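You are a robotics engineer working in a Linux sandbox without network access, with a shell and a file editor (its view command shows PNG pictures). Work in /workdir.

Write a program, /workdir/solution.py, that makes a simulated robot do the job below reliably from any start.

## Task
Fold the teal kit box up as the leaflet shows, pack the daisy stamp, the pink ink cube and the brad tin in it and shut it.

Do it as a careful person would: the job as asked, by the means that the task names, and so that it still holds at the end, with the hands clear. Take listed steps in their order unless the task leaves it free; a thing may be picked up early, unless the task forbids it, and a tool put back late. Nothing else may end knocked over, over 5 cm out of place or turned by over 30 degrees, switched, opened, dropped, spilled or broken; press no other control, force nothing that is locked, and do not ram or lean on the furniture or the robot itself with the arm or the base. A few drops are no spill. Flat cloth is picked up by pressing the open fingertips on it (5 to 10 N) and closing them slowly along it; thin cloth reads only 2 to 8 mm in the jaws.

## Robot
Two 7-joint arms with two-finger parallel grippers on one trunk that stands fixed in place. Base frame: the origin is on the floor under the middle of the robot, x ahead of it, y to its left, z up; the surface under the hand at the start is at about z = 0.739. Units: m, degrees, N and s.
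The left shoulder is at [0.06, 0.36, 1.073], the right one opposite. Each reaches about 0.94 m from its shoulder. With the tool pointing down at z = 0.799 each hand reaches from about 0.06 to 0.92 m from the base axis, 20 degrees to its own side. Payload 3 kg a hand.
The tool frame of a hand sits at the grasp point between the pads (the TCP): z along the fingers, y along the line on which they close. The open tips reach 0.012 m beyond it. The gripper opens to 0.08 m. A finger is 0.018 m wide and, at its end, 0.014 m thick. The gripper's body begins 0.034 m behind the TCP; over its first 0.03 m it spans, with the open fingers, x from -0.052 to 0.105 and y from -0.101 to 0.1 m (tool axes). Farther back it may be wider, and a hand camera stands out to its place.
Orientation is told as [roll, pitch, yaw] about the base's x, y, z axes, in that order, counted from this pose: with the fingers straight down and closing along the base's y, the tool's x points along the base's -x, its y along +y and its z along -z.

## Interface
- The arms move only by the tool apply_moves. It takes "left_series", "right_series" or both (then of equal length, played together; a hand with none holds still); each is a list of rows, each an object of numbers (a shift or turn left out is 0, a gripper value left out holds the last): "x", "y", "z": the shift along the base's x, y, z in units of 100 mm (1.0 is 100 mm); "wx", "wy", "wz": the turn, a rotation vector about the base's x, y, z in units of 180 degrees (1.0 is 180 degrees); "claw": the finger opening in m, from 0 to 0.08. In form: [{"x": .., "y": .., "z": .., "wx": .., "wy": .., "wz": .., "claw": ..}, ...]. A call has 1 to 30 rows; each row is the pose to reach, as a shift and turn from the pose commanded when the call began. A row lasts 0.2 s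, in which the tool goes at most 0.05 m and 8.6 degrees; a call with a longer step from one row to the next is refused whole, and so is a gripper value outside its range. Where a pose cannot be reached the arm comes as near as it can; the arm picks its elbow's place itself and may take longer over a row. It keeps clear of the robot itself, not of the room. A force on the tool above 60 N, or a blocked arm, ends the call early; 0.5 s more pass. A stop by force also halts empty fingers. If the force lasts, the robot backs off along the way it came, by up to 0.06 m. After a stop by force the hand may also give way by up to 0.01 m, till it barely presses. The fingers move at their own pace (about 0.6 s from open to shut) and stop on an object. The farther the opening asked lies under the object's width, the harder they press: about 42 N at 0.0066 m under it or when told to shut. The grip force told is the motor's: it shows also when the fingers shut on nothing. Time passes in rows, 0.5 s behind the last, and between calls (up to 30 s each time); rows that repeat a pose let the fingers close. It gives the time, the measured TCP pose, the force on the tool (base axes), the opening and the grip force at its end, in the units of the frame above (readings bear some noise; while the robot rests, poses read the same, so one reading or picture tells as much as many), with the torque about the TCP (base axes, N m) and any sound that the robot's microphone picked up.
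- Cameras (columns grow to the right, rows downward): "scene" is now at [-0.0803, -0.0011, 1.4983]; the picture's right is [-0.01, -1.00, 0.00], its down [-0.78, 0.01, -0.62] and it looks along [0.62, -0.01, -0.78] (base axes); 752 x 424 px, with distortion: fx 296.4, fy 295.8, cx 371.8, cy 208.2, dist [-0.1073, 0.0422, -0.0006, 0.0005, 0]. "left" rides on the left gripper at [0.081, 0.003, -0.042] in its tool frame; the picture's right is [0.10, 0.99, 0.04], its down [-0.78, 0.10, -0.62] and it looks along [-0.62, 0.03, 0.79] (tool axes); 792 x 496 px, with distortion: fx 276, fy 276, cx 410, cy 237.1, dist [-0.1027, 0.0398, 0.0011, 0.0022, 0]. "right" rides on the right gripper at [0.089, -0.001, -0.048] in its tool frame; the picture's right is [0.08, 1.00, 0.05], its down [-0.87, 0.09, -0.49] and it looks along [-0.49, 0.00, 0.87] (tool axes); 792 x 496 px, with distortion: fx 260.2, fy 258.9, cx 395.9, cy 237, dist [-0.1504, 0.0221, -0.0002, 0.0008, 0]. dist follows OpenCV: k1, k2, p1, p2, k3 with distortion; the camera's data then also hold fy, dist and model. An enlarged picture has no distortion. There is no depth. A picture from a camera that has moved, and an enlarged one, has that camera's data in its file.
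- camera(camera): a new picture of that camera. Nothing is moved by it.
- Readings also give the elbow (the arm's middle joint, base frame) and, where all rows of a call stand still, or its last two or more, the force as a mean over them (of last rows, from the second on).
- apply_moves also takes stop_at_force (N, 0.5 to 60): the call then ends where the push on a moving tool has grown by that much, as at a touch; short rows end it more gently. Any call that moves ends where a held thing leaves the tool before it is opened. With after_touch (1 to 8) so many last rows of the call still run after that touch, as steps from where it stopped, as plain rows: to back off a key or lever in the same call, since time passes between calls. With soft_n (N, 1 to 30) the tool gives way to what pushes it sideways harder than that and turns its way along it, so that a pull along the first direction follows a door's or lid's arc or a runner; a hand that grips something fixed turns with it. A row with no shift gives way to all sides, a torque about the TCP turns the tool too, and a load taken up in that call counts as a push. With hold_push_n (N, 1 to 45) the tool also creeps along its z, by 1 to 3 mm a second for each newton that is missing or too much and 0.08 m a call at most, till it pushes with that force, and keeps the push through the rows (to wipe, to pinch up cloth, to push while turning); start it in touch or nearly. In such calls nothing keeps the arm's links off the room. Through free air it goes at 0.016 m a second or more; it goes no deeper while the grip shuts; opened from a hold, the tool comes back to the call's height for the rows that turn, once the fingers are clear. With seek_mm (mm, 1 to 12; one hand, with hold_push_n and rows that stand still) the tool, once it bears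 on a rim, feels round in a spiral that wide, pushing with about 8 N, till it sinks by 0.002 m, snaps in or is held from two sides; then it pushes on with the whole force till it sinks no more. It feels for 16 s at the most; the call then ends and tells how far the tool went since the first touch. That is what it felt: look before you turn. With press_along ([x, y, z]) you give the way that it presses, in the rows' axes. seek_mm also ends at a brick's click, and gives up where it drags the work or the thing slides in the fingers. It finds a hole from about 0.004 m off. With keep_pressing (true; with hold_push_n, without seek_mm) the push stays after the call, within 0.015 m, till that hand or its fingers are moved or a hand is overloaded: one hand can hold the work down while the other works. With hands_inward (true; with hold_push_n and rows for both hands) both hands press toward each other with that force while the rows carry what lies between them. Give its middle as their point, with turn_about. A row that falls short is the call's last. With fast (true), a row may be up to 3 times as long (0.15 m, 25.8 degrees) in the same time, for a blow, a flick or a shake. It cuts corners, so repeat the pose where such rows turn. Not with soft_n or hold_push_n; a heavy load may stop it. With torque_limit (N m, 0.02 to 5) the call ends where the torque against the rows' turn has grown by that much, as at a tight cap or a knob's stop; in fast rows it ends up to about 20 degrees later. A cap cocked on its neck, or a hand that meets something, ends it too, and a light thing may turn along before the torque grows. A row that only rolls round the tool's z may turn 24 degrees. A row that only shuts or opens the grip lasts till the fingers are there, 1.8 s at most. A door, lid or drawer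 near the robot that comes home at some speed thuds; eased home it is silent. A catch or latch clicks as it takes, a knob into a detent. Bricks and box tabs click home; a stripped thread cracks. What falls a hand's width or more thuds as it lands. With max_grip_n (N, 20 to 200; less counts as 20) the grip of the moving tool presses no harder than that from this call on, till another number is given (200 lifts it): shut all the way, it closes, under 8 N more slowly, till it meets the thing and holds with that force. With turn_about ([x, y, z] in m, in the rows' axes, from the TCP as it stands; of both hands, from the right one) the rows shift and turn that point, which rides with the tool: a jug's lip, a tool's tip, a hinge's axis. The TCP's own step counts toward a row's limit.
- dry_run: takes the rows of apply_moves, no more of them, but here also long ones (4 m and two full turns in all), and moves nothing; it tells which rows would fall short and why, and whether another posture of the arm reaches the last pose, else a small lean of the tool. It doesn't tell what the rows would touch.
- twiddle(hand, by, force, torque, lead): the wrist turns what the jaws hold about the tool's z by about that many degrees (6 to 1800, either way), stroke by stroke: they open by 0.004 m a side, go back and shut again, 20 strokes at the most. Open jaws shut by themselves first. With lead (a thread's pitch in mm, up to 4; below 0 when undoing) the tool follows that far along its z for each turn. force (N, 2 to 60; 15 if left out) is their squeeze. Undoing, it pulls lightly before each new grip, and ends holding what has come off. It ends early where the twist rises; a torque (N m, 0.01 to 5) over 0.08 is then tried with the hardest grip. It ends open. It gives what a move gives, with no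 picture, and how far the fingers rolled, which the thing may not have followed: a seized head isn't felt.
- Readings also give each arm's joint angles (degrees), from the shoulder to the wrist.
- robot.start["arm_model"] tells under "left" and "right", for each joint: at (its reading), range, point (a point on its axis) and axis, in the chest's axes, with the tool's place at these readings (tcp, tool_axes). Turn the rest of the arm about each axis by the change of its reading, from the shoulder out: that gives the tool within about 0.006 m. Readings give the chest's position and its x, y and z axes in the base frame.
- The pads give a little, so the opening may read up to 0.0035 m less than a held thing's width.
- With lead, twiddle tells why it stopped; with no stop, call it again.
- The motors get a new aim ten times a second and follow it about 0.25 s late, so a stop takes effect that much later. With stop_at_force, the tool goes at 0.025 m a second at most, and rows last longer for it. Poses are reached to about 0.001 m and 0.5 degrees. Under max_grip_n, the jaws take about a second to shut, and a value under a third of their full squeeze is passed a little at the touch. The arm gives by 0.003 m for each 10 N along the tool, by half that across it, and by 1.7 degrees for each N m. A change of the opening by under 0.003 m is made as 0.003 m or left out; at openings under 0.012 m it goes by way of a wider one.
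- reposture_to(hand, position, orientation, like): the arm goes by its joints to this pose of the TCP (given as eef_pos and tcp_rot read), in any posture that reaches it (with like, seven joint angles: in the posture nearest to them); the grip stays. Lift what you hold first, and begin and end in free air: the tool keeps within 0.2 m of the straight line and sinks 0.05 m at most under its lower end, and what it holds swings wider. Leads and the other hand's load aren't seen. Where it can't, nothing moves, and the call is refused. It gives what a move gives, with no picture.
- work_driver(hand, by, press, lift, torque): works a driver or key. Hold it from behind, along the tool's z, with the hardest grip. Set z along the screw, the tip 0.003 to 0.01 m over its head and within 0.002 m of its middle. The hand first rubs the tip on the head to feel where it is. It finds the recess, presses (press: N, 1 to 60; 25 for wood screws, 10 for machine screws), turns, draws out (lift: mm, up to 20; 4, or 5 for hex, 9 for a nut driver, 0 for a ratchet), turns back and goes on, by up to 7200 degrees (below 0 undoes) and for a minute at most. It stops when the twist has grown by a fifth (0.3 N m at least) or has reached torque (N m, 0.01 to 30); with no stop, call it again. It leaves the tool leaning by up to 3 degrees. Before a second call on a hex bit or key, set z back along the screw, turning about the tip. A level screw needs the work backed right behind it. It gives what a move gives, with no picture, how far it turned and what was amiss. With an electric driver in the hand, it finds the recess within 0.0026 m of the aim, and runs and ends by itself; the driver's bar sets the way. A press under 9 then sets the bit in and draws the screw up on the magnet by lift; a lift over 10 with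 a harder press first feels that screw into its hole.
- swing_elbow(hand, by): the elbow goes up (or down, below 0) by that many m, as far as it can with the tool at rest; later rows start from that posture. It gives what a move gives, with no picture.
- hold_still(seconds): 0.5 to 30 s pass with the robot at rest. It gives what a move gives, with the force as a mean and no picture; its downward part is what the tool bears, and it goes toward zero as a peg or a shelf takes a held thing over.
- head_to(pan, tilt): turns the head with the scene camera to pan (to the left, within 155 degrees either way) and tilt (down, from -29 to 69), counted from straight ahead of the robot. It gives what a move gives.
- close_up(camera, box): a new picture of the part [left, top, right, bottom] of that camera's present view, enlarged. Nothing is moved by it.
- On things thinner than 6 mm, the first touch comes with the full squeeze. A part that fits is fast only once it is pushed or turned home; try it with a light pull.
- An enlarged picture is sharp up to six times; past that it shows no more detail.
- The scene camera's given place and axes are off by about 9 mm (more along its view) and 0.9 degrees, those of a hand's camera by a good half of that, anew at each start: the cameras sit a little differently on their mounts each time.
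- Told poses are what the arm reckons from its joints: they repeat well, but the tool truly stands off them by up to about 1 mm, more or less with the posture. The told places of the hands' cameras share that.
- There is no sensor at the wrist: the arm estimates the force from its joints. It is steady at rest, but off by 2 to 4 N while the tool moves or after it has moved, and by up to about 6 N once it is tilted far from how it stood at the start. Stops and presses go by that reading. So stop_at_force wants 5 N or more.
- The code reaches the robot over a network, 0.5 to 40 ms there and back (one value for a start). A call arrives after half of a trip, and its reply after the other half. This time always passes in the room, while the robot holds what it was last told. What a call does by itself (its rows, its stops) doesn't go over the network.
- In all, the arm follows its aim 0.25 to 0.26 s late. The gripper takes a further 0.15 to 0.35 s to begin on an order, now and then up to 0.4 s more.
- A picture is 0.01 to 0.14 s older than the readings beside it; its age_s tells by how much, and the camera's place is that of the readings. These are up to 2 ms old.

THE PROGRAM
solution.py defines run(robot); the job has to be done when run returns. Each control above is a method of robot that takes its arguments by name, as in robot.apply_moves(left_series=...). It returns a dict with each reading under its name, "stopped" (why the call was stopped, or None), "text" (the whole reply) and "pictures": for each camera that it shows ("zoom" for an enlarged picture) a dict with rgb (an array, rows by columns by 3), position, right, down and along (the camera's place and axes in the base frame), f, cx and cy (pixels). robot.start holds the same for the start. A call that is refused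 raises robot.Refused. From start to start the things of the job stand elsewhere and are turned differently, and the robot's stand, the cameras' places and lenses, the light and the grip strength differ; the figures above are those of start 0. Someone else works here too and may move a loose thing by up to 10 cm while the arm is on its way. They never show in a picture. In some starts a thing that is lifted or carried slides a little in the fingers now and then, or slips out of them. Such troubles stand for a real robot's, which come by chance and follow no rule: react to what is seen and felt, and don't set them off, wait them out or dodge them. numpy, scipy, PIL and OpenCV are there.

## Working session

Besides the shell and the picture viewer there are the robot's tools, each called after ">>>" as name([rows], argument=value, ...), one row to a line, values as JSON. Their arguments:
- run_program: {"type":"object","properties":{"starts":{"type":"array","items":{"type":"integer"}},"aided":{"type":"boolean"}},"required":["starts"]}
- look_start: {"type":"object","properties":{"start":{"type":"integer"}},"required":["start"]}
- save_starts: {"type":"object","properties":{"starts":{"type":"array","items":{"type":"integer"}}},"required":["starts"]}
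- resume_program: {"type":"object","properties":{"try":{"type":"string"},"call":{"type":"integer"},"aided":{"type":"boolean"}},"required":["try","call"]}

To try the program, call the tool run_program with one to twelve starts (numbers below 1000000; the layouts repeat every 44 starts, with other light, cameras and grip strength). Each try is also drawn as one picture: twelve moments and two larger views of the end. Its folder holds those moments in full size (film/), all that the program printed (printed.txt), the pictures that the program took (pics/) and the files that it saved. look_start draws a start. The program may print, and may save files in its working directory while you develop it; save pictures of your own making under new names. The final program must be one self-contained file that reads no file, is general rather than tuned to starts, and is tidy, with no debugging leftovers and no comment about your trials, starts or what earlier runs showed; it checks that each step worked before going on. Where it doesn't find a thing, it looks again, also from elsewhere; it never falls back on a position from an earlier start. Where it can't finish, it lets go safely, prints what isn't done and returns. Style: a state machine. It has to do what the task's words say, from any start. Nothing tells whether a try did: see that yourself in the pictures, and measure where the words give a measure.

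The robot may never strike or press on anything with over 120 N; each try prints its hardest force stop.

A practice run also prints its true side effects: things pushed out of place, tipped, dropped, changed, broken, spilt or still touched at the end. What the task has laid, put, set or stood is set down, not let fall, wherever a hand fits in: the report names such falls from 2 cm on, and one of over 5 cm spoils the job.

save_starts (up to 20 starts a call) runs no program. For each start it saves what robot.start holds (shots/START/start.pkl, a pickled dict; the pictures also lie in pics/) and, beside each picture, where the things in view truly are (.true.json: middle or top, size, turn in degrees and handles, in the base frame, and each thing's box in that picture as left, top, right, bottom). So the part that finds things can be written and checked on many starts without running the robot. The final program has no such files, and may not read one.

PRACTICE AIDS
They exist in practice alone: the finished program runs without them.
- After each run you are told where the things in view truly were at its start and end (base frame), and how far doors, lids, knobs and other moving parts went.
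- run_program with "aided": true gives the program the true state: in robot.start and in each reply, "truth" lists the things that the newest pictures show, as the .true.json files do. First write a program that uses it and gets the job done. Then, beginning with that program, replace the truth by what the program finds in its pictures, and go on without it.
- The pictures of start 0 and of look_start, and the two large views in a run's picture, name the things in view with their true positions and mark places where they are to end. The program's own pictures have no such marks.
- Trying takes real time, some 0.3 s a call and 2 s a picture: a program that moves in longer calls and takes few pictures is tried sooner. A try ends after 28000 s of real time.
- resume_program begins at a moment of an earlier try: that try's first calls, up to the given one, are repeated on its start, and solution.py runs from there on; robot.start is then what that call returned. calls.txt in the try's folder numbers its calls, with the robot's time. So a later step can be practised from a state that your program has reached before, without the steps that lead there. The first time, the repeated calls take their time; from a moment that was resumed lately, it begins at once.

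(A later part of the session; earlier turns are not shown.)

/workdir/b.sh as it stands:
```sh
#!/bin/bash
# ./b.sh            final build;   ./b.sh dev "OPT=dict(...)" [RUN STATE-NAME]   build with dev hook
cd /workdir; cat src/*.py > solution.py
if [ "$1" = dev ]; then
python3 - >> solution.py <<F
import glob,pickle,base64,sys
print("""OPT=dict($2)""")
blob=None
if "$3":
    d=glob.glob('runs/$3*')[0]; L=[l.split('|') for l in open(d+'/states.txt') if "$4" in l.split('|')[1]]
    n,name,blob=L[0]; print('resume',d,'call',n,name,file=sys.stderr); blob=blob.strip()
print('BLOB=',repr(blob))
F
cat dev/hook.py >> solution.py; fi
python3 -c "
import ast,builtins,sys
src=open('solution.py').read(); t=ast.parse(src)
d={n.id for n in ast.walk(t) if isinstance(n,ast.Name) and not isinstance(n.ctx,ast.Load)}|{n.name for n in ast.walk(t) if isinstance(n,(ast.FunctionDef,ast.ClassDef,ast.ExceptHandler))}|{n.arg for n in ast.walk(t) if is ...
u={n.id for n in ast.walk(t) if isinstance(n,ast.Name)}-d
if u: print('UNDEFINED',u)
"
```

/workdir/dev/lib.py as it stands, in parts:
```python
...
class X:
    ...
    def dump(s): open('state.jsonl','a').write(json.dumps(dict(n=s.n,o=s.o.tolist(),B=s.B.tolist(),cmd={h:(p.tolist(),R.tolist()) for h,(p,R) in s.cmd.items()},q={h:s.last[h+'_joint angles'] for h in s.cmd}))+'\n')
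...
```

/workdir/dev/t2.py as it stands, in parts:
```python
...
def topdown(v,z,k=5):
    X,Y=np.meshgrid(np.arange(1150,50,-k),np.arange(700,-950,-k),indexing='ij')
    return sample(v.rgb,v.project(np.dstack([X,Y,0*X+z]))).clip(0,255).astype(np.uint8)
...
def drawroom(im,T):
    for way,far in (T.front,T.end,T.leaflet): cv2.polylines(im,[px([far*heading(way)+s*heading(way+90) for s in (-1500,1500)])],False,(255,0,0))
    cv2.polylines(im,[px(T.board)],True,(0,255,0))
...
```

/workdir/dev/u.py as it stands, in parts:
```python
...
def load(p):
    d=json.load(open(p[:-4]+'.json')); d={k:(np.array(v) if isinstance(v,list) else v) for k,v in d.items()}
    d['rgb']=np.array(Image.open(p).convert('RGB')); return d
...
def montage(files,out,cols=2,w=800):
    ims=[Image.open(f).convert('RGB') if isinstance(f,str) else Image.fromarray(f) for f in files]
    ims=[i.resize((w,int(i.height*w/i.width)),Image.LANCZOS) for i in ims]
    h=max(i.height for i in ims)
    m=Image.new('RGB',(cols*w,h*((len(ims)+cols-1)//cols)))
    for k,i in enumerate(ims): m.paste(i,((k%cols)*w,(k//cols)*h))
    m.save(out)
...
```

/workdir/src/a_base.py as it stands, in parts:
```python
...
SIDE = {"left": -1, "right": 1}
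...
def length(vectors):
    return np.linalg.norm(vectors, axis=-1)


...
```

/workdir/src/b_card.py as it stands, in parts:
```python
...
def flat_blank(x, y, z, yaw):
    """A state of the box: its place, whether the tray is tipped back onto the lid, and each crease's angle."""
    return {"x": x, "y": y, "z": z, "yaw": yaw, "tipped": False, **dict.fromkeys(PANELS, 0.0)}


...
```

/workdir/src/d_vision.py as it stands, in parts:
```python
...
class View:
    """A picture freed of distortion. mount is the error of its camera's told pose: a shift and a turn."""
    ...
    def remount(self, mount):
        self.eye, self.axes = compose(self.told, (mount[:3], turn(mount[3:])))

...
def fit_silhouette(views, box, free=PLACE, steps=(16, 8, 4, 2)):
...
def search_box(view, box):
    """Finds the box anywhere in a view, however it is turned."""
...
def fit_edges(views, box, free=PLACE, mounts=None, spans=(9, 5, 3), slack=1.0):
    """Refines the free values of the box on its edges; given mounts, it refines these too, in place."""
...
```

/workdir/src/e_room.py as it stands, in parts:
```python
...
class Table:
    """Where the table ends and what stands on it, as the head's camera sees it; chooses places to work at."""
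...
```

View /workdir/runs/066_start181259/film.png

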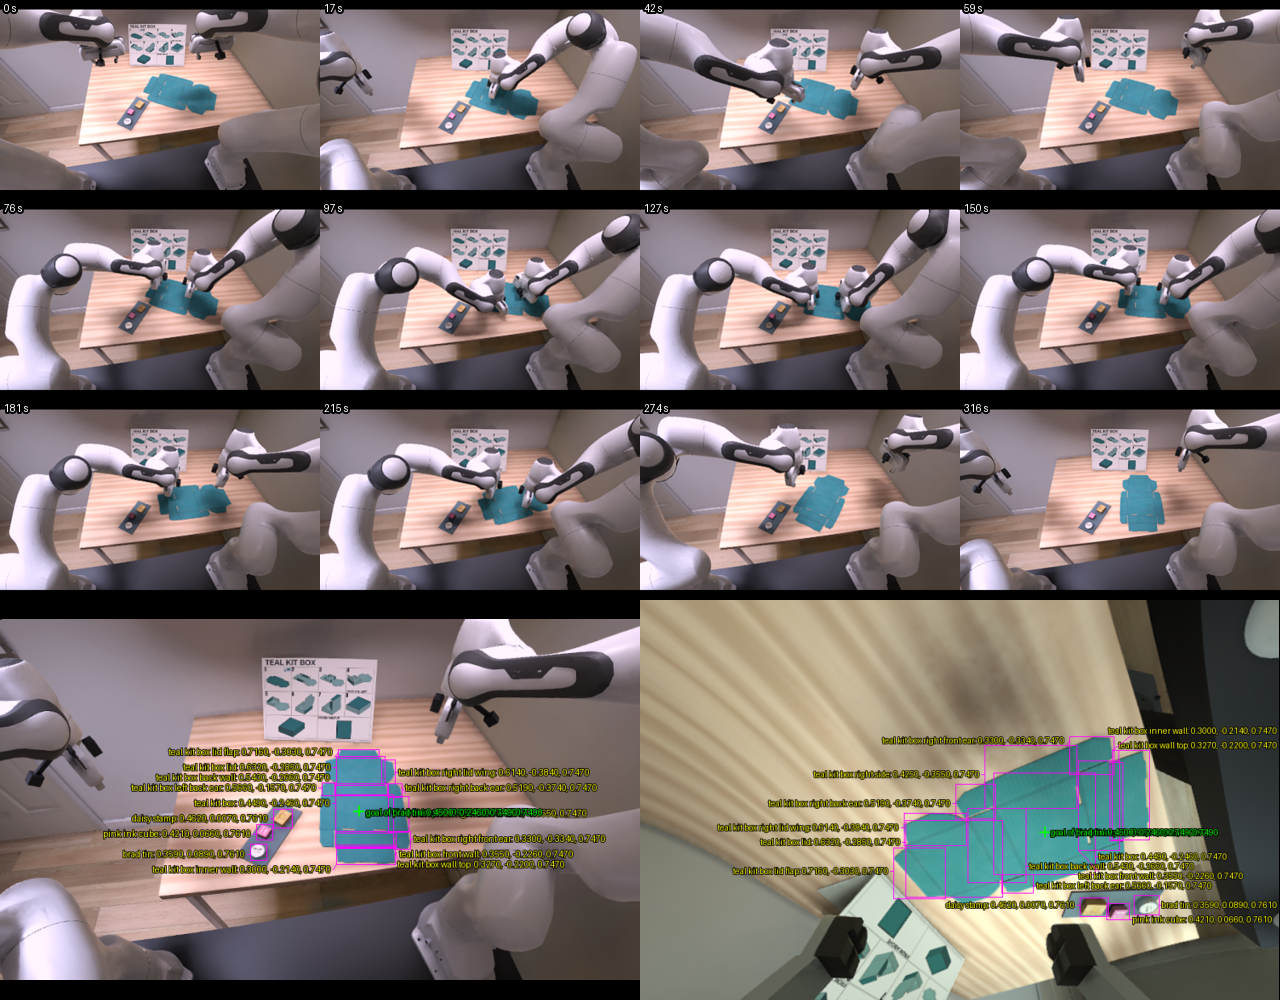

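View /workdir/runs/066_start719565/film.png

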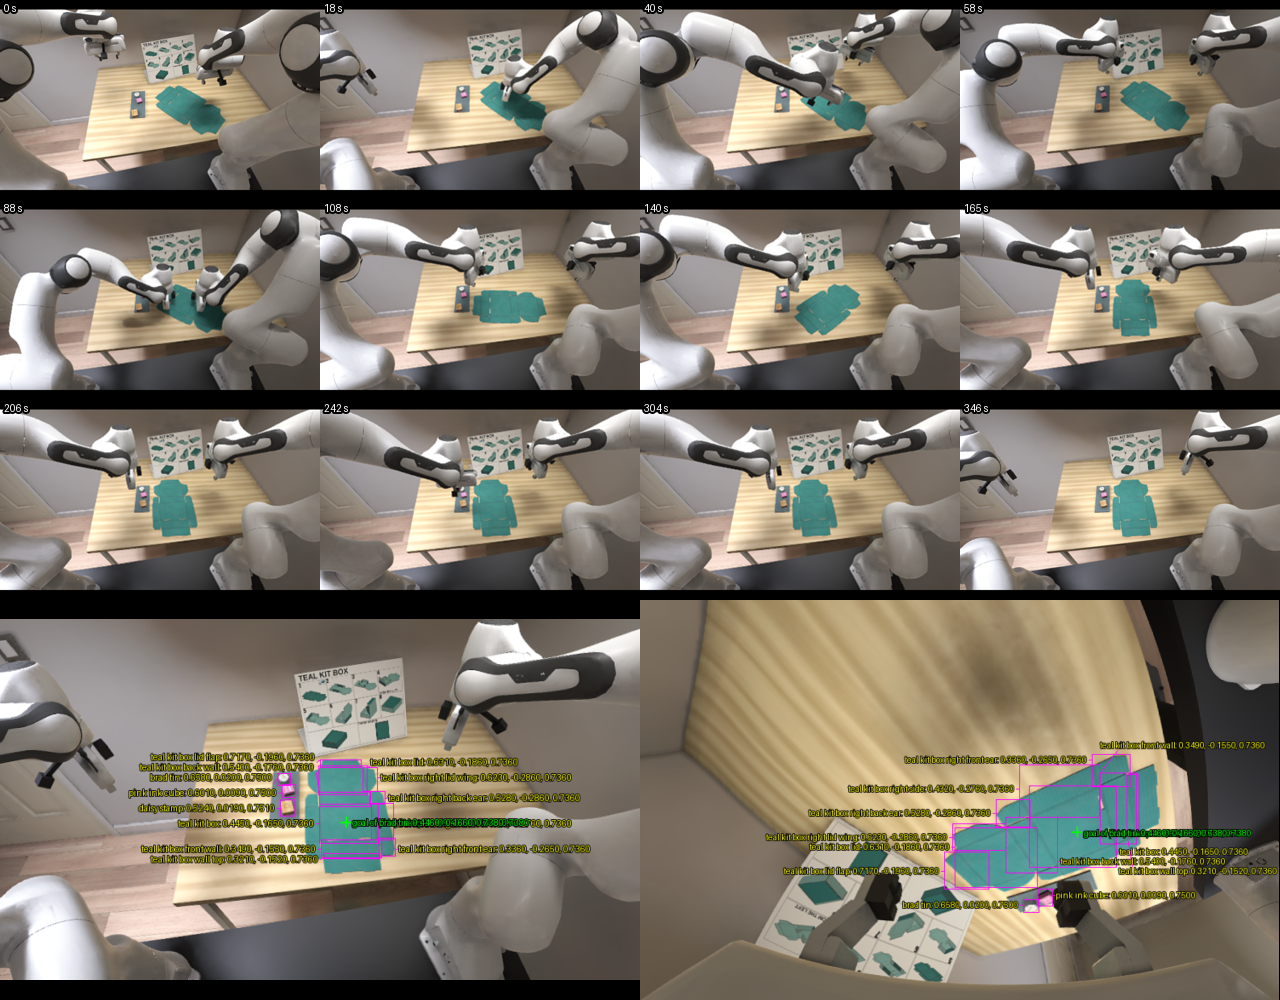

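```bash
cd /workdir && cat src/e_room.py; cat dev/t25.py; cat dev/u.py; ls runs/066_start719565/pics | head -30
```

```text
# ---------------------------------------------------------------------------------------------- the table

Site = namedtuple("Site", "yaws wrists support sweep")
BOARD_SIZE, BOARD_HEIGHT = (97, 233), 6.0
FLOOR = PANELS["floor"].outline[:, :2].tolist()
MAP_STEP = 4


def warmth(rgb):
    return (rgb[..., 0] - rgb[..., 2]) / (rgb[..., 0] + rgb[..., 2] + 4)


def placed(points, places):
    """Points of the box frame as they lie on the table for each place (x, y, yaw)."""
    return flat(places)[..., None] + np.exp(1j * np.radians(places[..., 2:])) * flat(points)


def outside_by(spots, corners):
    """How far the spots lie outside a convex polygon."""
    corners = corners[:, :2] @ np.eye(2, 3)
    normals = edge_normals(corners)
    return -inside_by(spots, zip(bearing(normals.T), dot(normals, corners)))


def slide(start, end, count):
    """Places from start to end along which the middle of the card goes straight."""
    def middle(places):
        return 58 * np.stack([-sind(places[..., 2]), cosd(places[..., 2]), 0 * places[..., 2]], -1)

    way = np.linspace(start + middle(start), end + middle(end), count + 1)[1:]
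    return way - middle(way)


class Table:
    """Where the table ends and what stands on it, as the head's camera sees it; chooses places to work at."""

    def __init__(self, view, box):
        self.view, self.centre = view, box_frame(box)[0]
        self.outline = np.concatenate(panel_corners(box)) - self.centre
        self.grid = np.dstack(np.meshgrid(np.arange(100, 1200, MAP_STEP), np.arange(-900, 750, MAP_STEP), box["z"]))
        self.rgb = sample(view.rgb, view.project(self.grid))
        blank = np.ones(self.rgb.shape[:2], np.uint8)
        for corners in panel_corners(box):
            cv2.fillConvexPoly(blank, np.round((corners - self.grid[0, 0])[:, :2] / MAP_STEP).astype(np.int32), 0)
        self.off_blank = MAP_STEP * cv2.distanceTransform(blank, cv2.DIST_L2, 3)
        self.warmth = np.median(warmth(self.rgb)[(self.off_blank > 15) & (self.off_blank < 90)])
        self.front = self.find_edge(np.arange(156, 205, 1.0), np.arange(-500, 400, 15))
        behind = self.front[1] - self.centre @ heading(self.front[0])
        self.end = self.find_edge([self.front[0] + 90], np.arange(20, 550, 10) - behind)
        self.wall = self.end[0], self.end[1] + 30
        self.leaflet = self.find_leaflet()
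        self.board = self.find_board()
        self.things = [self.board]

    def find_edge(self, ways, along):
        """The nearest straight line, seen from the blank in one of the ways, at which the wood ends."""
        distances = np.arange((self.outline @ heading(np.mean(ways))).max() - 80, 850, 3)
        scores = []
        for way in ways:
            line = self.centre + distances[:, None, None] * heading(way) + along[:, None] * heading(way + 90)
            near, far = (sample(self.view.rgb, self.view.project(line + k * heading(way))) + 4 for k in (-7, 5))
            ratio = np.log(near / far)
            change = np.abs(ratio.mean(-1)) + 1.5 * np.ptp(ratio, axis=-1)
            scores.append((change.clip(0, 0.45) ** 2 * (warmth(near) > 0.6 * self.warmth) * ~is_teal(far)).mean(1))
        scores = np.array(scores)
        first = np.argmax(scores.max(0) > 0.6 * scores.max())
        way, far = np.unravel_index(np.argmax(scores[:, :first + 10]), scores[:, :first + 10].shape)
        return ways[way], distances[far] + self.centre @ heading(ways[way])

    def find_leaflet(self):
        """The leaflet stands a little in front of where its lowest teal drawings seem to lie on the table."""
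        spots = flat(self.grid)
        depth = inside_by(spots, [self.front])
        drawn = is_teal(self.rgb) & (self.off_blank > 30) & (depth > 450) & (inside_by(spots, [self.end]) > 0)
        drawn = cv2.erode(drawn.astype(np.uint8), np.ones((5, 5), np.uint8)) > 0
        if not drawn.any():
            raise Setback("the leaflet is not in sight")
        return self.front[0] + 180, depth[drawn].min() - 70 - self.front[1]

    def find_board(self):
        """The corners of the grey board."""
        on_table = inside_by(flat(self.grid), [self.front, self.end, self.leaflet]) > 0
        grey = (warmth(self.rgb) < self.warmth / 2 - 0.04) & on_table & (self.off_blank > 6)
        grey = cv2.morphologyEx(cv2.medianBlur(grey.astype(np.uint8), 3), cv2.MORPH_CLOSE, np.ones((6, 6), np.uint8))
        shapes = [cv2.minAreaRect(self.grid[part][:, :2].astype(np.float32)) for part in blobs(grey)]
        misfits = [length(np.sort(shape[1]) - BOARD_SIZE) for shape in shapes]
        if min(misfits, default=np.inf) > 90:
            raise Setback("the goods board is not in sight")
        return cv2.boxPoints(shapes[int(np.argmin(misfits))]).astype(float)

    def clearance(self, spots):
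        """The room between the spots and the robot, the wall, the leaflet and whatever lies on the table."""
        room = inside_by(spots, [(180, -180), self.wall, self.leaflet])
        return np.min([room, *(outside_by(spots, corners) for corners in self.things)], 0)

    def trouble(self, places, card, support):
        """Grows as the card comes near an obstacle or its points of support come near the table's edge."""
        room = self.clearance(placed(card, places)).min(-1)
        hold = inside_by(placed(support, places), [self.front, self.end]).min(-1)
        return (30 - room).clip(0) ** 2 + (20 - hold).clip(0) ** 2

    def way_to(self, site, box, shoulders):
        """The places that lead the box from where it is to the best one for the work, if moving it is worth while."""
        here = np.array([box["x"], box["y"], wrap(box["yaw"] + 150) - 150])
        yaws = np.arange(site.yaws[0], site.yaws[-1] + 1, 5)
        places = np.r_[[here], list(itertools.product(range(280, 760, 15), range(-450, 200, 15), yaws))]
        cost = self.trouble(places, np.r_[footprint(box), site.sweep], site.support)
        cost += ((places[:, 2] - site.yaws[1]) / 3) ** 2
        cost += 1e4 * (np.abs(places[:, 2] - yaws.mean()) > np.ptp(yaws) / 2 + 4)
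        for hand, wrists in site.wrists.items():
            far = np.abs(placed(wrists, places) - flat(shoulders[hand]))
            cost += ((far.max(1) - 660).clip(0) / 8) ** 2 + (far.max(1) - 750).clip(0) ** 2
            cost += ((360 - far.min(1)).clip(0) / 3) ** 2
        away = length((places - here)[:, :2])
        cost += away / 4 + ((away - 170).clip(0) / 4) ** 2
        cost[0] -= 50
        best = places[np.argmin(cost)]
        return self.route(box, best) if length((best - here) * [1, 1, 3]) > 12 else places[:1]

    def route(self, box, goal):
        """Places that lead the box to the goal, by way of a roomy spot to turn at where it needs one."""
        here, card = np.array([box["x"], box["y"], goal[2] + wrap(box["yaw"] - goal[2])]), footprint(box)
        spots = np.array(list(itertools.product(range(320, 720, 20), range(-480, 120, 20), [0])))
        turns = [spots + np.append(-58 * heading(yaw + 90)[:2], yaw) for yaw in (here[2], goal[2])]
        stops = np.stack(np.broadcast_arrays(here, *turns, goal))
        stops = np.concatenate([np.r_[[here], slide(here, goal, 3)][:, None], stops], 1)
        cost = sum(self.trouble(slide(a, b, 9), card, FLOOR).mean(0) * length(b - a) / 100 + length(b - a) / 4
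                   for a, b in zip(stops, stops[1:]))
        stops = stops[:, np.argmin(cost)]
        legs = [slide(a, b, int(length((b - a) * [1, 1, 3]) / 14) + 1) for a, b in zip(stops, stops[1:])]
        return np.concatenate([stops[:1], *legs])


def footprint(box):
    """Points all over what the card covers, in the box frame."""
    panels = panel_corners({**box, "x": 0, "y": 0, "yaw": 0})
    points = np.concatenate([around(corners[:, :2], 60) for corners in panels])
    return points[np.unique(np.round(points / 12), axis=0, return_index=True)[1]]


import sys; sys.path.insert(0,'/workdir/dev'); A=sys.argv[1:]
from t2 import *
import glob,base64,pickle
def scene(d):
    S=pickle.loads(base64.b64decode(open(d+'/states.txt').readline().split('|')[2]))
    v=View('scene',load(sorted(f for f in glob.glob(d+'/pics/*_scene.png') if '/000_' not in f)[0]),S['mounts']['scene'])
    return v,S['box']
if __name__=='__main__':
  ims=[]
  for a in A:
    v,box=scene(glob.glob(f'/workdir/runs/{a}*')[0]); T=Table(v,search_box(v,box)); im=topdown(v,box['z']); drawroom(im,T); ims.append(im); print(T.end,T.leaflet)
  montage(ims,'/tmp/v.png',2,560)
import json,numpy as np,cv2,glob,pickle
from PIL import Image
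def load(p):
    d=json.load(open(p[:-4]+'.json')); d={k:(np.array(v) if isinstance(v,list) else v) for k,v in d.items()}
    d['rgb']=np.array(Image.open(p).convert('RGB')); return d
def proj(c,P):
    P=np.asarray(P,float)-c['position']
    z=P@c['along']; x=P@c['right']/z; y=P@c['down']/z
    if 'dist' in c:
        k1,k2,p1,p2,k3=c['dist']; r=x*x+y*y; s=1+k1*r+k2*r*r+k3*r**3
        x,y=x*s+2*p1*x*y+p2*(r+2*x*x),y*s+p1*(r+2*y*y)+2*p2*x*y
    return np.stack([c['cx']+c['f']*x,c['cy']+c.get('fy',c['f'])*y],-1)
def montage(files,out,cols=2,w=800):
    ims=[Image.open(f).convert('RGB') if isinstance(f,str) else Image.fromarray(f) for f in files]
    ims=[i.resize((w,int(i.height*w/i.width)),Image.LANCZOS) for i in ims]
    h=max(i.height for i in ims)
    m=Image.new('RGB',(cols*w,h*((len(ims)+cols-1)//cols)))
    for k,i in enumerate(ims): m.paste(i,((k%cols)*w,(k//cols)*h))
    m.save(out)
def truth(n):
    T={}
    for f in glob.glob(f'/workdir/shots/{n}/pics/*.true.json'): T.update({t['name']:t for t in json.load(open(f))['things']})
    return T
000_left.json
000_left.png
000_right.json
000_right.png
000_scene.json
000_scene.png
006_scene.json
006_scene.png
030_zoom.json
030_zoom.png
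031_left.json
031_left.png
032_right.json
032_right.png
039_zoom.json
039_zoom.png
040_left.json
040_left.png
041_right.json
041_right.png
049_zoom.json
049_zoom.png
050_left.json
050_left.png
051_right.json
051_right.png
058_zoom.json
058_zoom.png
059_left.json
059_left.png
```

```bash
cd /workdir && cat src/d_vision.py src/f_goods.py
```

```text
# ---------------------------------------------------------------------------------------------- seeing the card

Matches = namedtuple("Matches", "view panels points pixels normals sought")
PLACE = ("x", "y", "yaw")
SHRINK = 2


def sample(image, pixels):
    pixels = np.clip(pixels, -1e4, 1e4).astype(np.float32)
    return cv2.remap(image, pixels[..., 0], pixels[..., 1], cv2.INTER_LINEAR, borderMode=cv2.BORDER_REPLICATE)


def tealness(rgb):
    return (rgb[..., 1] - rgb[..., 0]) / (rgb[..., 1] + rgb[..., 0] + 4)


def is_teal(rgb):
    return (tealness(rgb) > 0.165) & (rgb[..., 2] > rgb[..., 0]) & (rgb[..., 1] > 12)


def blobs(mask):
    """The connected parts of a mask, largest first."""
    count, labels, stats, _ = cv2.connectedComponentsWithStats(mask.astype(np.uint8))
    return [labels == i for i in sorted(range(1, count), key=lambda i: -stats[i, cv2.CC_STAT_AREA])[:30]]


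class View:
    """A picture freed of distortion. mount is the error of its camera's told pose: a shift and a turn."""

    def __init__(self, camera, picture, mount):
        self.camera = camera
        self.focus = np.array([picture["f"], picture.get("fy", picture["f"])])
        self.centre = np.array([picture["cx"], picture["cy"]])
        self.told = 1000 * np.array(picture["position"]), np.array([picture[k] for k in ("right", "down", "along")]).T
        self.rgb = np.asarray(picture["rgb"], np.float32)
        self.size = np.array(self.rgb.shape[1::-1])
        if picture.get("dist") is not None:
            lens = np.array([[self.focus[0], 0, self.centre[0]], [0, self.focus[1], self.centre[1]], [0, 0, 1]])
            self.rgb = cv2.undistort(self.rgb, lens, np.asarray(picture["dist"], float))
        self.rgb = cv2.GaussianBlur(self.rgb, (0, 0), 0.6)
        self.card = self.card_mask()
        self.areas = np.bincount(self.card.ravel())
        self.remount(mount)

    def remount(self, mount):
        self.eye, self.axes = compose(self.told, (mount[:3], turn(mount[3:])))

    def card_mask(self):
        """The larger teal patches, numbered and with their holes filled."""
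        teal = is_teal(self.rgb[::SHRINK, ::SHRINK]).astype(np.uint8)
        parts = blobs(cv2.morphologyEx(cv2.medianBlur(teal, 3), cv2.MORPH_CLOSE, np.ones((4, 4), np.uint8)))
        mask = np.zeros_like(teal)
        for number, part in enumerate(parts, 1):
            if part.sum() > 0.15 * parts[0].sum():
                rims, _ = cv2.findContours(part.astype(np.uint8), cv2.RETR_EXTERNAL, cv2.CHAIN_APPROX_SIMPLE)
                cv2.drawContours(mask, rims, -1, number, -1, offset=(-1, -1))
        return mask

    def project(self, points):
        local = (np.asarray(points, float) - self.eye) @ self.axes
        return self.centre + self.focus * local[..., :2] / np.maximum(local[..., 2:], 5)

    def rays(self, pixels):
        return unit(np.c_[(pixels - self.centre) / self.focus, np.ones(len(pixels))] @ self.axes.T)

    def on_plane(self, pixels, height):
        rays = self.rays(pixels)
        return self.eye + rays * ((height - self.eye[2]) / np.minimum(rays[:, 2], -1e-3))[:, None]

    def shows(self, pixels, border=0):
        return ((pixels >= border) & (pixels < self.size - border)).all(-1)

    def overlap(self, corners):
        drawn = np.zeros_like(self.card)
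        for panel in corners:
            cv2.fillConvexPoly(drawn, np.round(self.project(panel) * (8 / SHRINK)).astype(np.int32), 1, shift=3)
        covered = np.bincount(self.card[drawn > 0], minlength=len(self.areas))
        return covered[1:].sum() / max(covered[0] + self.areas[1:] @ (covered[1:] > 0), 1)


def overlap(views, box):
    """How well the box's silhouette covers the teal patches that it touches in the views, from 0 to 1."""
    corners = panel_corners(box)
    return np.mean([view.overlap(corners) for view in views])


def apart(a, b):
    return length([a["x"] - b["x"], a["y"] - b["y"], wrap(a["yaw"] - b["yaw"])])


def best_of(views, box, changes):
    """The box with that change which fits best; one that is hardly better than none is not made."""
    return {**box, **max([{}, *changes], key=lambda change: overlap(views, {**box, **change}) - 3e-4 * bool(change))}


def fit_silhouette(views, box, free=PLACE, steps=(16, 8, 4, 2)):
    for step in steps:
        for _ in range(10):
            before = box
            for key in free:
                size = step * (0.4 if key == "yaw" else 1)
                box = best_of(views, box, [{key: box[key] + size}, {key: box[key] - size}])
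            if box == before:
                break
    return box


def search_box(view, box):
    """Finds the box anywhere in a view, however it is turned."""
    if not view.card.any():
        return box
    middle = np.concatenate(panel_corners({**box, "x": 0, "y": 0, "yaw": 0})).mean(0)
    seen = view.on_plane(np.argwhere(view.card)[:, ::-1] * SHRINK, middle[2]).mean(0)
    guesses = [{**box, **dict(zip("xy", seen - rz(yaw) @ middle)), "yaw": yaw} for yaw in range(-180, 180, 30)]
    guesses = sorted((fit_silhouette([view], guess, steps=(16, 8)) for guess in guesses),
                     key=lambda guess: -overlap([view], guess))
    return max((fit_silhouette([view], guess, steps=(4, 2)) for guess in guesses[:5]),
               key=lambda guess: overlap([view], guess))


def expected_edges(view, frames):
    """Points of the card where the view should go from teal to something else, with the outward way there."""
    names, local, world, along, rear, cut = [], [], [], [], [], []
    for name, (origin, axes) in frames.items():
        panel = PANELS[name]
        face = HALF_CARD * np.sign((view.eye - origin) @ axes[:, 2]) * UP
        for i, (a, b) in enumerate(zip(panel.outline, np.roll(panel.outline, -1, 0))):
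            points = np.linspace(a, b, int(length(b - a) / 4) + 1)[1:-1] + face
            names += [name] * len(points)
            cut += [i in panel.cut] * len(points)
            local.append(points)
            world.append(points @ axes.T + origin)
            along.append(np.tile(axes @ unit(b - a), (len(points), 1)))
            rear.append(np.tile(np.r_[axes @ face * -2, axes @ edge_normals(panel.outline)[i]], (len(points), 1)))
    local, world, along, rear = map(np.concatenate, (local, world, along, rear))
    pixels = view.project(world)
    normals = unit((view.project(world + along) - pixels) @ [[0, 1], [-1, 0]])
    normals *= np.sign(dot(normals, view.project(world + rear[:, 3:]) - pixels))[:, None]
    core = dot(normals, view.project(world + rear[:, :3]) - pixels)
    at, inside, outside = (first_hit(frames, view.eye, view.rays(pixels + normals * np.reshape(way, (-1, 1))))
                           for way in (0, -3, np.maximum(core, 0) + 3))
    keep = (at > length(world - view.eye) - 2) & np.isfinite(inside) & view.shows(pixels, 12)
    keep &= np.isinf(outside) | (np.array(cut) & (core > 1.5))
    keep &= (world - view.eye) @ view.axes[:, 2] > 30
    return np.array(names)[keep], local[keep], pixels[keep], normals[keep]


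def match_edges(view, box, span):
    """Looks up to span pixels to both sides of each expected edge for the place where the teal ends."""
    names, points, pixels, normals = expected_edges(view, panel_frames(box))
    if not len(points):
        return Matches(view, names, points, pixels, normals, names)
    ways = np.arange(-span - 3, span + 3.1, 0.5)
    across = pixels[:, None] + normals[:, None] * ways[:, None]
    beside = normals[:, None] @ [[0, 1], [-1, 0]]
    colours = np.mean([sample(view.rgb, across + k * beside) for k in (-1, 0, 1)], 0)
    teal, excess = tealness(colours), colours[..., 1] - colours[..., 0]
    before, after = teal[:, 1:-11], np.minimum(teal[:, 8:-4], teal[:, 10:-2])
    drop = (teal[:, 4:-8] - teal[:, 8:-4]) * ((before > 0.17) & (after < 0.45 * before))
    pick = np.argmax(drop * np.exp(-0.5 * (ways[6:-6] / span) ** 2), 1)
    rows, window = np.arange(len(pick))[:, None], pick[:, None] + np.arange(3, 11)
    slope = np.maximum(excess[rows, window] - excess[rows, window + 1], 0) ** 2 + 1e-9
    way = dot(slope, ways[window] + 0.25) / slope.sum(1)
    found = drop.max(1) > 0.06
    return Matches(view, names[found], points[found], (pixels + normals * way[:, None])[found], normals[found], names)


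def edge_misses(matches, frames):
    world = np.empty_like(matches.points)
    for name, (origin, axes) in frames.items():
        mine = matches.panels == name
        world[mine] = matches.points[mine] @ axes.T + origin
    return dot(matches.view.project(world) - matches.pixels, matches.normals)


def fit_edges(views, box, free=PLACE, mounts=None, spans=(9, 5, 3), slack=1.0):
    """Refines the free values of the box on its edges; given mounts, it refines these too, in place."""
    cameras = list(mounts or ())
    prior = np.r_[[box[key] for key in free], np.zeros(6 * len(cameras))]
    leeway = slack * np.array([1.5 if key == "yaw" else 4 for key in free] + [4, 4, 4, 0.4, 0.4, 0.4] * len(cameras))
    values = np.concatenate([prior[:len(free)], *(mounts[camera] for camera in cameras)])

    def adopt(trial):
        for camera, mount in zip(cameras, trial[len(free):].reshape(-1, 6)):
            mounts[camera] = mount.copy()
        for view in views:
            if view.camera in cameras:
                view.remount(mounts[view.camera])
        return {**box, **dict(zip(free, trial.tolist()))}

    def misses(trial, matches, scale):
        frames = panel_frames(adopt(trial))
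        miss = np.concatenate([edge_misses(m, frames) for m in matches])
        return np.r_[np.sign(miss) * scale * np.sqrt(np.log1p((miss / scale) ** 2)), (trial - prior) / leeway]

    for span in spans:
        matches = [match_edges(view, adopt(values), span) for view in views]
        values = least_squares(misses, values, x_scale=leeway, max_nfev=8, args=(matches, span / 4)).x
    return adopt(values)


def edge_support(views, box):
    """The share of the expected edges that the views show close to where they should be."""
    frames = panel_frames(box)
    matches = [match_edges(view, box, 4) for view in views]
    near = sum((np.abs(edge_misses(m, frames)) < 2.5).sum() for m in matches)
    return near / max(sum(len(m.sought) for m in matches), 30)


def ear_match(views, box, name):
    """How plainly the brown top edge of an ear shows as a line between the teal to both sides of it."""
    origin, axes = panel_frames(box)[name]
    outline = PANELS[name].outline
    line = np.linspace(outline[1:3], outline[2:4], 16).reshape(-1, 3)
    lines = (line + np.array([-5, 0, 5])[:, None, None] * UP) @ axes.T + origin
    teal = np.array([tealness(sample(view.rgb, view.project(lines))) for view in views]).clip(0, 0.22)
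    return (teal[:, ::2].min(1) - teal[:, 1]).clip(0).mean()


def measure_box(views, box, creases):
    """Fits the box's place and the angles of the creases, which may be far from what was expected."""
    stances = (False, True) if "back" in creases else (box["tipped"],)
    box = best_of(views, box, [fit_silhouette(views, {**box, "tipped": tipped}) for tipped in stances])
    box = best_of(views, box, [dict.fromkeys(creases, angle) for angle in range(0, 91, 15)])
    for name in creases:
        box = best_of(views, box, [{name: angle} for angle in range(0, 111, 10)])
    box = fit_silhouette(views, box, PLACE + creases, (4, 2))
    box = fit_edges(views, box, PLACE + creases)
    for name in BACK_EARS:
        if name in creases and box[name] > 55:
            box[name] = max(range(50, 111), key=lambda angle: ear_match(views, {**box, name: angle}, name))
    return box


# ---------------------------------------------------------------------------------------------- seeing the goods

Good = namedtuple("Good", "slot shapes turns hue bright dull contrast")
Found = namedtuple("Found", "score place yaw corners")
GOOD_HEIGHT = 19.5


def oblong(long, wide):
    return np.array(mirrored([(long / 2, -wide / 2), (long / 2, wide / 2)])) @ np.eye(2, 3)


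def disc(across):
    return np.array([across / 2 * heading(angle) for angle in range(0, 360, 10)])


# Each good has its slot in the tray and an outline. Its hue is stronger in one ring round its middle than in another.
GOODS = {
    "daisy stamp": Good(-53, [oblong(50 * k, 38 * k) for k in (0.95, 1, 1.05)], 180, (1, 1, -2), (0, 4), (7, 11), 0.5),
    "pink ink cube": Good(-1, [oblong(k, k) for k in range(32, 41, 2)], 90, (1, -2, 1), (10, 19), (30, 34), 0.3),
    "brad tin": Good(52, [disc(k) for k in range(40, 51, 2)], 1, (0, 1, 1), (12, 18), (22, 30), 0.25),
}


def ring_mean(image, radii):
    far = np.hypot(*np.mgrid[-radii[1]:radii[1] + 1, -radii[1]:radii[1] + 1])
    ring = (far >= radii[0]) & (far <= radii[1])
    return cv2.filter2D(image, -1, ring / ring.sum())


def outline_match(edges, corners, foot):
    """How well the edges follow the outline of a top face, and that of the foot where it shows, at each pixel."""
    points = around(corners, 1)
    normals = edge_normals(points)
    shows = normals @ foot > 4
    points, normals = np.r_[points, points[shows] + foot], np.r_[normals, normals[shows]]
    half = int(np.abs(points[:, :2]).max()) + 1
    kernel = np.zeros((2 * half + 1, 2 * half + 1), np.complex64)
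    np.add.at(kernel, tuple(np.round(points[:, 1::-1]).astype(int).T + half), flat(normals) ** 2)
    return (cv2.filter2D(edges.real, -1, kernel.real) + cv2.filter2D(edges.imag, -1, kernel.imag)) / len(points)


def find_good(view, name, near, reach):
    """The likeliest place of a good within reach of a point on the surface under it, with its largest outline."""
    good, span = GOODS[name], np.arange(-reach - 50, reach + 51)
    grid = np.dstack(np.meshgrid(span, span, 0)) + near
    pixels = view.project(grid + GOOD_HEIGHT * UP)
    logs = np.log(cv2.GaussianBlur(sample(view.rgb, pixels), (0, 0), 0.7) + 12)
    edges = ((np.gradient(logs, axis=1) + 1j * np.gradient(logs, axis=0)) ** 2).sum(-1).astype(np.complex64)
    edges *= view.shows(pixels, 3) / (cv2.dilate(np.abs(edges), np.ones((5, 5), np.uint8)) + 0.002)
    hue = logs @ good.hue
    colour = ((ring_mean(hue, good.bright) - ring_mean(hue, good.dull)) / good.contrast).clip(0, 1)
    colour *= view.shows(pixels, 15) & (length(grid - near) <= reach)
    foot = (view.eye - near) * [1, 1, 0] * GOOD_HEIGHT / (view.eye - near)[2]
    found = []
    for shape, yaw in itertools.product(good.shapes, range(0, good.turns, 3)):
        scores = outline_match(edges, shape @ rz(yaw).T, foot) * colour
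        place = grid.reshape(-1, 3)[scores.argmax()]
        found.append(Found(scores.max(), place, yaw, place + good.shapes[-1] @ rz(yaw).T))
    return max(found, key=lambda each: each.score)
```

```bash
cd /workdir && cat dev/t2.py; cat dev/t23.py; nproc; cat runs/066_start719565/pics/006_scene.json
```

```text
import sys; sys.path.insert(0,'/workdir/dev')
from t1 import *
exec(open('/workdir/src/e_room.py').read())
def topdown(v,z,k=5):
    X,Y=np.meshgrid(np.arange(1150,50,-k),np.arange(700,-950,-k),indexing='ij')
    return sample(v.rgb,v.project(np.dstack([X,Y,0*X+z]))).clip(0,255).astype(np.uint8)
def px(p,k=5): p=np.asarray(p,float); return np.round(np.c_[(700-p[:,1])/k,(1150-p[:,0])/k]).astype(np.int32)
def drawroom(im,T):
    for way,far in (T.front,T.end,T.leaflet): cv2.polylines(im,[px([far*heading(way)+s*heading(way+90) for s in (-1500,1500)])],False,(255,0,0))
    cv2.polylines(im,[px(T.board)],True,(0,255,0))
def room(n):
    b=truth(n)['teal kit box']; m={'scene':np.zeros(6)}
    v=View('scene',load(f'/workdir/shots/{n}/pics/000_scene.png'),m['scene'])
    box=search_box(v,flat_blank(0,0,b['centre'][2]*1000-1.5,0))
    return v,box
if __name__=='__main__':
  ims=[]; R={}
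  for n in map(int,sys.argv[1:]):
    v,box=room(n); im=topdown(v,box['z']); t=time.time()
    try: T=Table(v,box); drawroom(im,T); R[n]=dict(box=box,front=T.front,end=T.end,leaflet=T.leaflet,board=T.board)
    except Setback as e: print(n,e)
    cv2.putText(im,str(n),(5,20),0,.7,(255,255,0),2); ims.append(im)
  print(time.time()-t); pickle.dump(R,open('/workdir/dev/rooms.pkl','wb'))
  montage(ims,'/tmp/v.png',7,270)
import sys; sys.path.insert(0,'/workdir/dev'); A=sys.argv[1:]
from t1 import *
import pickle,glob
F=[pickle.load(open(f,'rb')) for f in sorted(glob.glob(f'/workdir/runs/{A[0]}*/cal_*.pkl'))[:3]]
mounts={c:np.zeros(6) for c in ('scene','left','right')}
V=[View(c,{**p,'rgb':cv2.imdecode(p['rgb'],1)},mounts[c]) for d in F for c,p in d['pics']]
b0=F[0]['box']; box=fit_edges(V,fit_silhouette(V,b0),mounts=mounts,spans=(20,12,6,3))
print([round(b0[k],1) for k in PLACE+('z',)],[round(box[k],1) for k in PLACE],F[0]['T']['teal kit box']['centre'],{k:v.round(1).tolist() for k,v in mounts.items()})
print([round(edge_support([v],box),2) for v in V])
montage([draw(v,box) for v in V],'/tmp/v.png',3,400)
2
{"position": [-0.0821, -0.0143, 1.4975], "right": [-0.1728, -0.985, 0.0], "down": [-0.7752, 0.136, -0.6169], "along": [0.6077, -0.1066, -0.787], "f": 344.9, "cx": 384.7, "cy": 224.7, "fy": 344.3, "dist": [-0.0714, 0.0075, -0.0006, 0.0015, 0], "model": "radial", "age_s": 0.03}
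```

```bash
cd /workdir && cat dev/t1.py | head -30; cat > dev/t26.py <<'E'
# replay look_round offline from a run's pics; caches (mount, box) in dev/cal066.pkl ; draws rooms
import sys; sys.path.insert(0,'/workdir/dev'); A=sys.argv[1:]
from t2 import *
import glob,pickle,os,re
C='/workdir/dev/calib.pkl'
cache=pickle.load(open(C,'rb')) if os.path.exists(C) else {}
def scene_file(d): return sorted(f for f in glob.glob(d+'/pics/*_scene.png') if '/000_' not in f)[0]
def calib(d,z):
    if d not in cache:
        mounts={c:np.zeros(6) for c in ('scene','left','right')}
        ov=View('scene',load(scene_file(d)),mounts['scene'])
        box=search_box(ov,flat_blank(500,0,739,0)); box['z']=z
        F=sorted(f for f in glob.glob(d+'/pics/*.png') if '/000_' not in f and 'scene' not in f)[:9]
        cam=lambda f:{'zoom':'scene'}.get(f[:-4].split('_')[-1],f[:-4].split('_')[-1])
        views=[View(cam(f),load(f),mounts[cam(f)]) for f in F]
        box=fit_silhouette([v for v in views if v.camera in SIDE],box)
        fit_edges([v for v in views if v.camera=='scene'],box,(),mounts,spans=(90,60,40))
        box=fit_edges(views,box,mounts=mounts,spans=(20,12,6,3))
        ov.remount(mounts['scene'])
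        cache[d]=dict(mounts=mounts,box=box,sbox=search_box(ov,box)); pickle.dump(cache,open(C,'wb'))
    c=cache[d]
    return View('scene',load(scene_file(d)),c['mounts']['scene']),c['sbox']
Z={602401:732,766708:735,146089:734,493827:744,670576:749,399054:749,686595:749,413225:749,181259:747,757576:737,719565:736,228489:732}
if __name__=='__main__':
  ims=[]
  for d in sorted(x for a in A for x in glob.glob(f'/workdir/runs/{a}*')):
    n=int(d.split('start')[1]); v,box=calib(d,Z.get(n,740)-1.5); im=topdown(v,box['z'])
    try: T=Table(v,box); drawroom(im,T); print(n,np.round(T.front),np.round(T.end),np.round(T.leaflet),T.board.mean(0).round(),np.sort(length(T.board[1:3]-T.board[:2])).round(),round(T.warmth,2))
    except Setback as e: print(n,e)
    cv2.putText(im,str(n),(5,20),0,.7,(255,255,0),2); ims.append(im)
  montage(ims,'/tmp/v.png',4,400)
E
time python3 dev/t26.py 066
```

```text
import sys,time; sys.path.insert(0,'/workdir/dev')
from u import *
for f in 'a_base b_card c_arms d_vision'.split(): exec(open(f'/workdir/src/{f}.py').read())
def draw(v,box,k=1):
    im=np.clip(v.rgb,0,255).astype(np.uint8); im=cv2.resize(im,None,fx=k,fy=k,interpolation=cv2.INTER_CUBIC); m=match_edges(v,box,4); e=edge_misses(m,panel_frames(box))
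    for p in expected_edges(v,panel_frames(box))[2]: cv2.circle(im,tuple(((p+.5)*k-.5).round().astype(int).tolist()),1,(0,0,255),-1)
    for p,r in zip(m.pixels,e): cv2.circle(im,tuple(((p+.5)*k-.5).round().astype(int).tolist()),1,(255,255,0) if abs(r)<1 else (255,0,0),-1)
    return im
if __name__=='__main__':
  for n in map(int,sys.argv[1:]):
    T=truth(n); b=T['teal kit box']; t=time.time()
    mounts={c:np.zeros(6) for c in ('scene','left','right')}
    V=[View(c,load(f'shots/{n}/pics/000_{c}.png'),mounts[c]) for c in mounts]
    box=search_box(V[0],flat_blank(0,0,740,0)); o=overlap(V[:1],box); t1=time.time()-t
    err=lambda:np.round([box['x']-1000*b['centre'][0],box['y']-1000*b['centre'][1],box['z']+1.5-1000*b['centre'][2],wrap(box['yaw']-b['yaw'])],1)
    e0=err(); box=fit_silhouette(V,box,PLACE+('z',)); box=fit_edges(V,box,PLACE+('z',),mounts,(20,12,6,3))
    print(n,round(o,2),e0,err(),round(overlap(V,box),2),round(edge_support(V,box),2),round(t1,1),round(time.time()-t,1))
  montage([draw(v,box) for v in V],'/tmp/v.png',2,792)
146089 [ 175. -233.] [265. 735.] [355. 771.] [553. 134.] [ 98. 237.] 0.1
181259 [ 179. -252.] [269. 825.] [359. 767.] [435.  50.] [101. 226.] 0.13
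228489 [ 184. -248.] [274. 723.] [364. 812.] [406. 206.] [ 93. 234.] 0.31
399054 [ 182. -262.] [272. 698.] [362. 780.] [508. 153.] [ 97. 226.] 0.16
413225 [ 176. -275.] [266. 722.] [356. 822.] [474. 123.] [ 94. 227.] 0.19
493827 [ 179. -248.] [269. 683.] [359. 780.] [446. 190.] [ 98. 227.] 0.28
602401 [ 185. -247.] [275. 730.] [365. 808.] [407. 207.] [ 95. 235.] 0.25
670576 [ 179. -233.] [269. 763.] [359. 783.] [464. 163.] [ 92. 228.] 0.22
686595 [ 184. -225.] [274. 693.] [364. 772.] [380. 153.] [ 95. 232.] 0.25
719565 [ 177. -247.] [267. 820.] [357. 767.] [598.  25.] [ 96. 238.] 0.18
757576 [ 176. -223.] [266. 830.] [356. 761.] [486.  45.] [ 97. 237.] 0.16
766708 [ 181. -287.] [271. 756.] [361. 800.] [626. 147.] [ 95. 228.] 0.33
real	0m37.402s
user	0m50.171s
sys	0m0.370s
```

View /tmp/v.png

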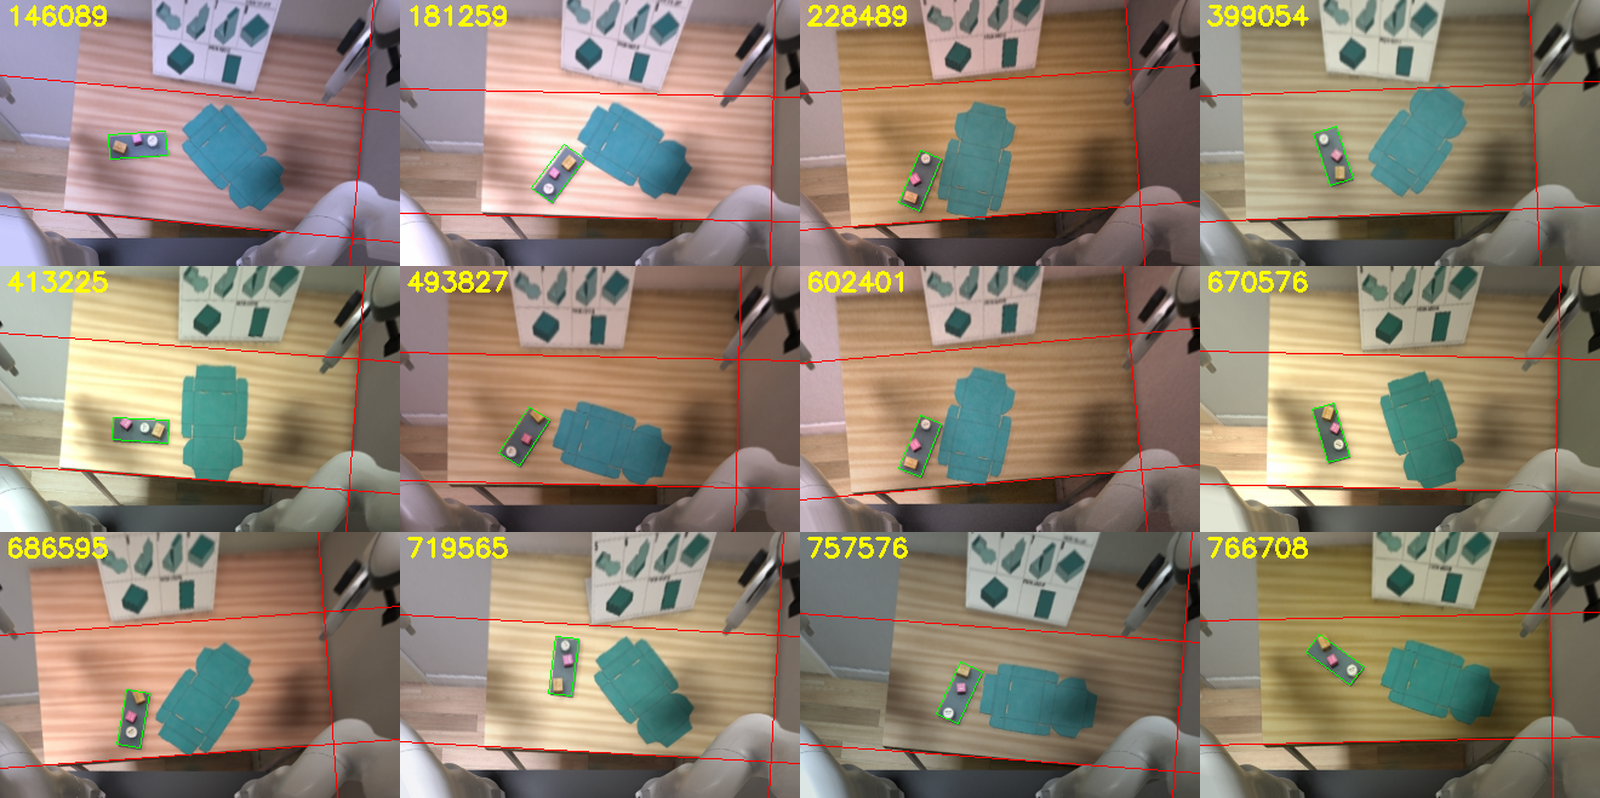

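```bash
cd /workdir
for d in runs/065_* runs/060_*; do echo $d $(awk '/== raise the left/{f=1} /== raise the right/{f=0} f' $d/trace.txt | grep -A1 -E "slide_" | grep survey | grep -o "box([^)]*)" | tr '\n' ' '); done; cat tr.sh; ./b.sh dev "cheat=0,until='raise the right side'"
```

```text
runs/065_start251076 box(-2,0,1)
runs/065_start321509 box(-3,9,-6) box(-1,3,-2)
runs/065_start41 box(-5,-4,-2)
runs/065_start419229 box(-4,-1,-1)
runs/065_start420857 box(-1,-1,0)
runs/065_start602401 box(0,-1,0)
runs/065_start643246 box(-2,7,-5) box(0,2,-1)
runs/065_start644206 box(-4,1,-3) box(-2,5,-4)
runs/065_start665371 box(-1,-1,0)
runs/065_start745800 box(4,4,3)
runs/065_start766708
runs/065_start799185 box(-6,4,-6) box(-2,2,-3)
runs/060_start137298 box(0,6,-2)
runs/060_start226605 box(-27,4,-19) box(-14,9,-14) box(2,4,-6)
runs/060_start335512 box(-2,-2,1)
runs/060_start387340 box(-7,4,-6) box(-2,3,-3)
runs/060_start413030 box(-7,6,-9) box(-4,10,-9) box(0,2,-3)
runs/060_start448184 box(3,4,3)
runs/060_start483840 box(-14,-7,-9) box(-10,0,-7) box(-6,8,-6) box(2,1,0)
runs/060_start63773 box(1,0,1)
runs/060_start678011 box(-14,4,-13) box(0,7,-7) box(-1,2,-2)
runs/060_start701505 box(-3,3,-3) box(0,1,-2)
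runs/060_start837675 box(-1,-2,-1)
runs/060_start964370 box(-34,15,-31) box(-9,17,-17) box(-2,11,-13) box(-3,0,-3)
#!/bin/bash
# ./tr.sh RUN FROM TO  : trace lines
grep -v -e " repo " -e survey -e glance /workdir/runs/$1*/trace.txt | awk -v a=$2 -v b=${3:-9999} '$1+0>=a && $1+0<=b' | sed 's/  */ /g; s/-0\([,)]\)/0\1/g' | cut -c1-${4:-170}
```

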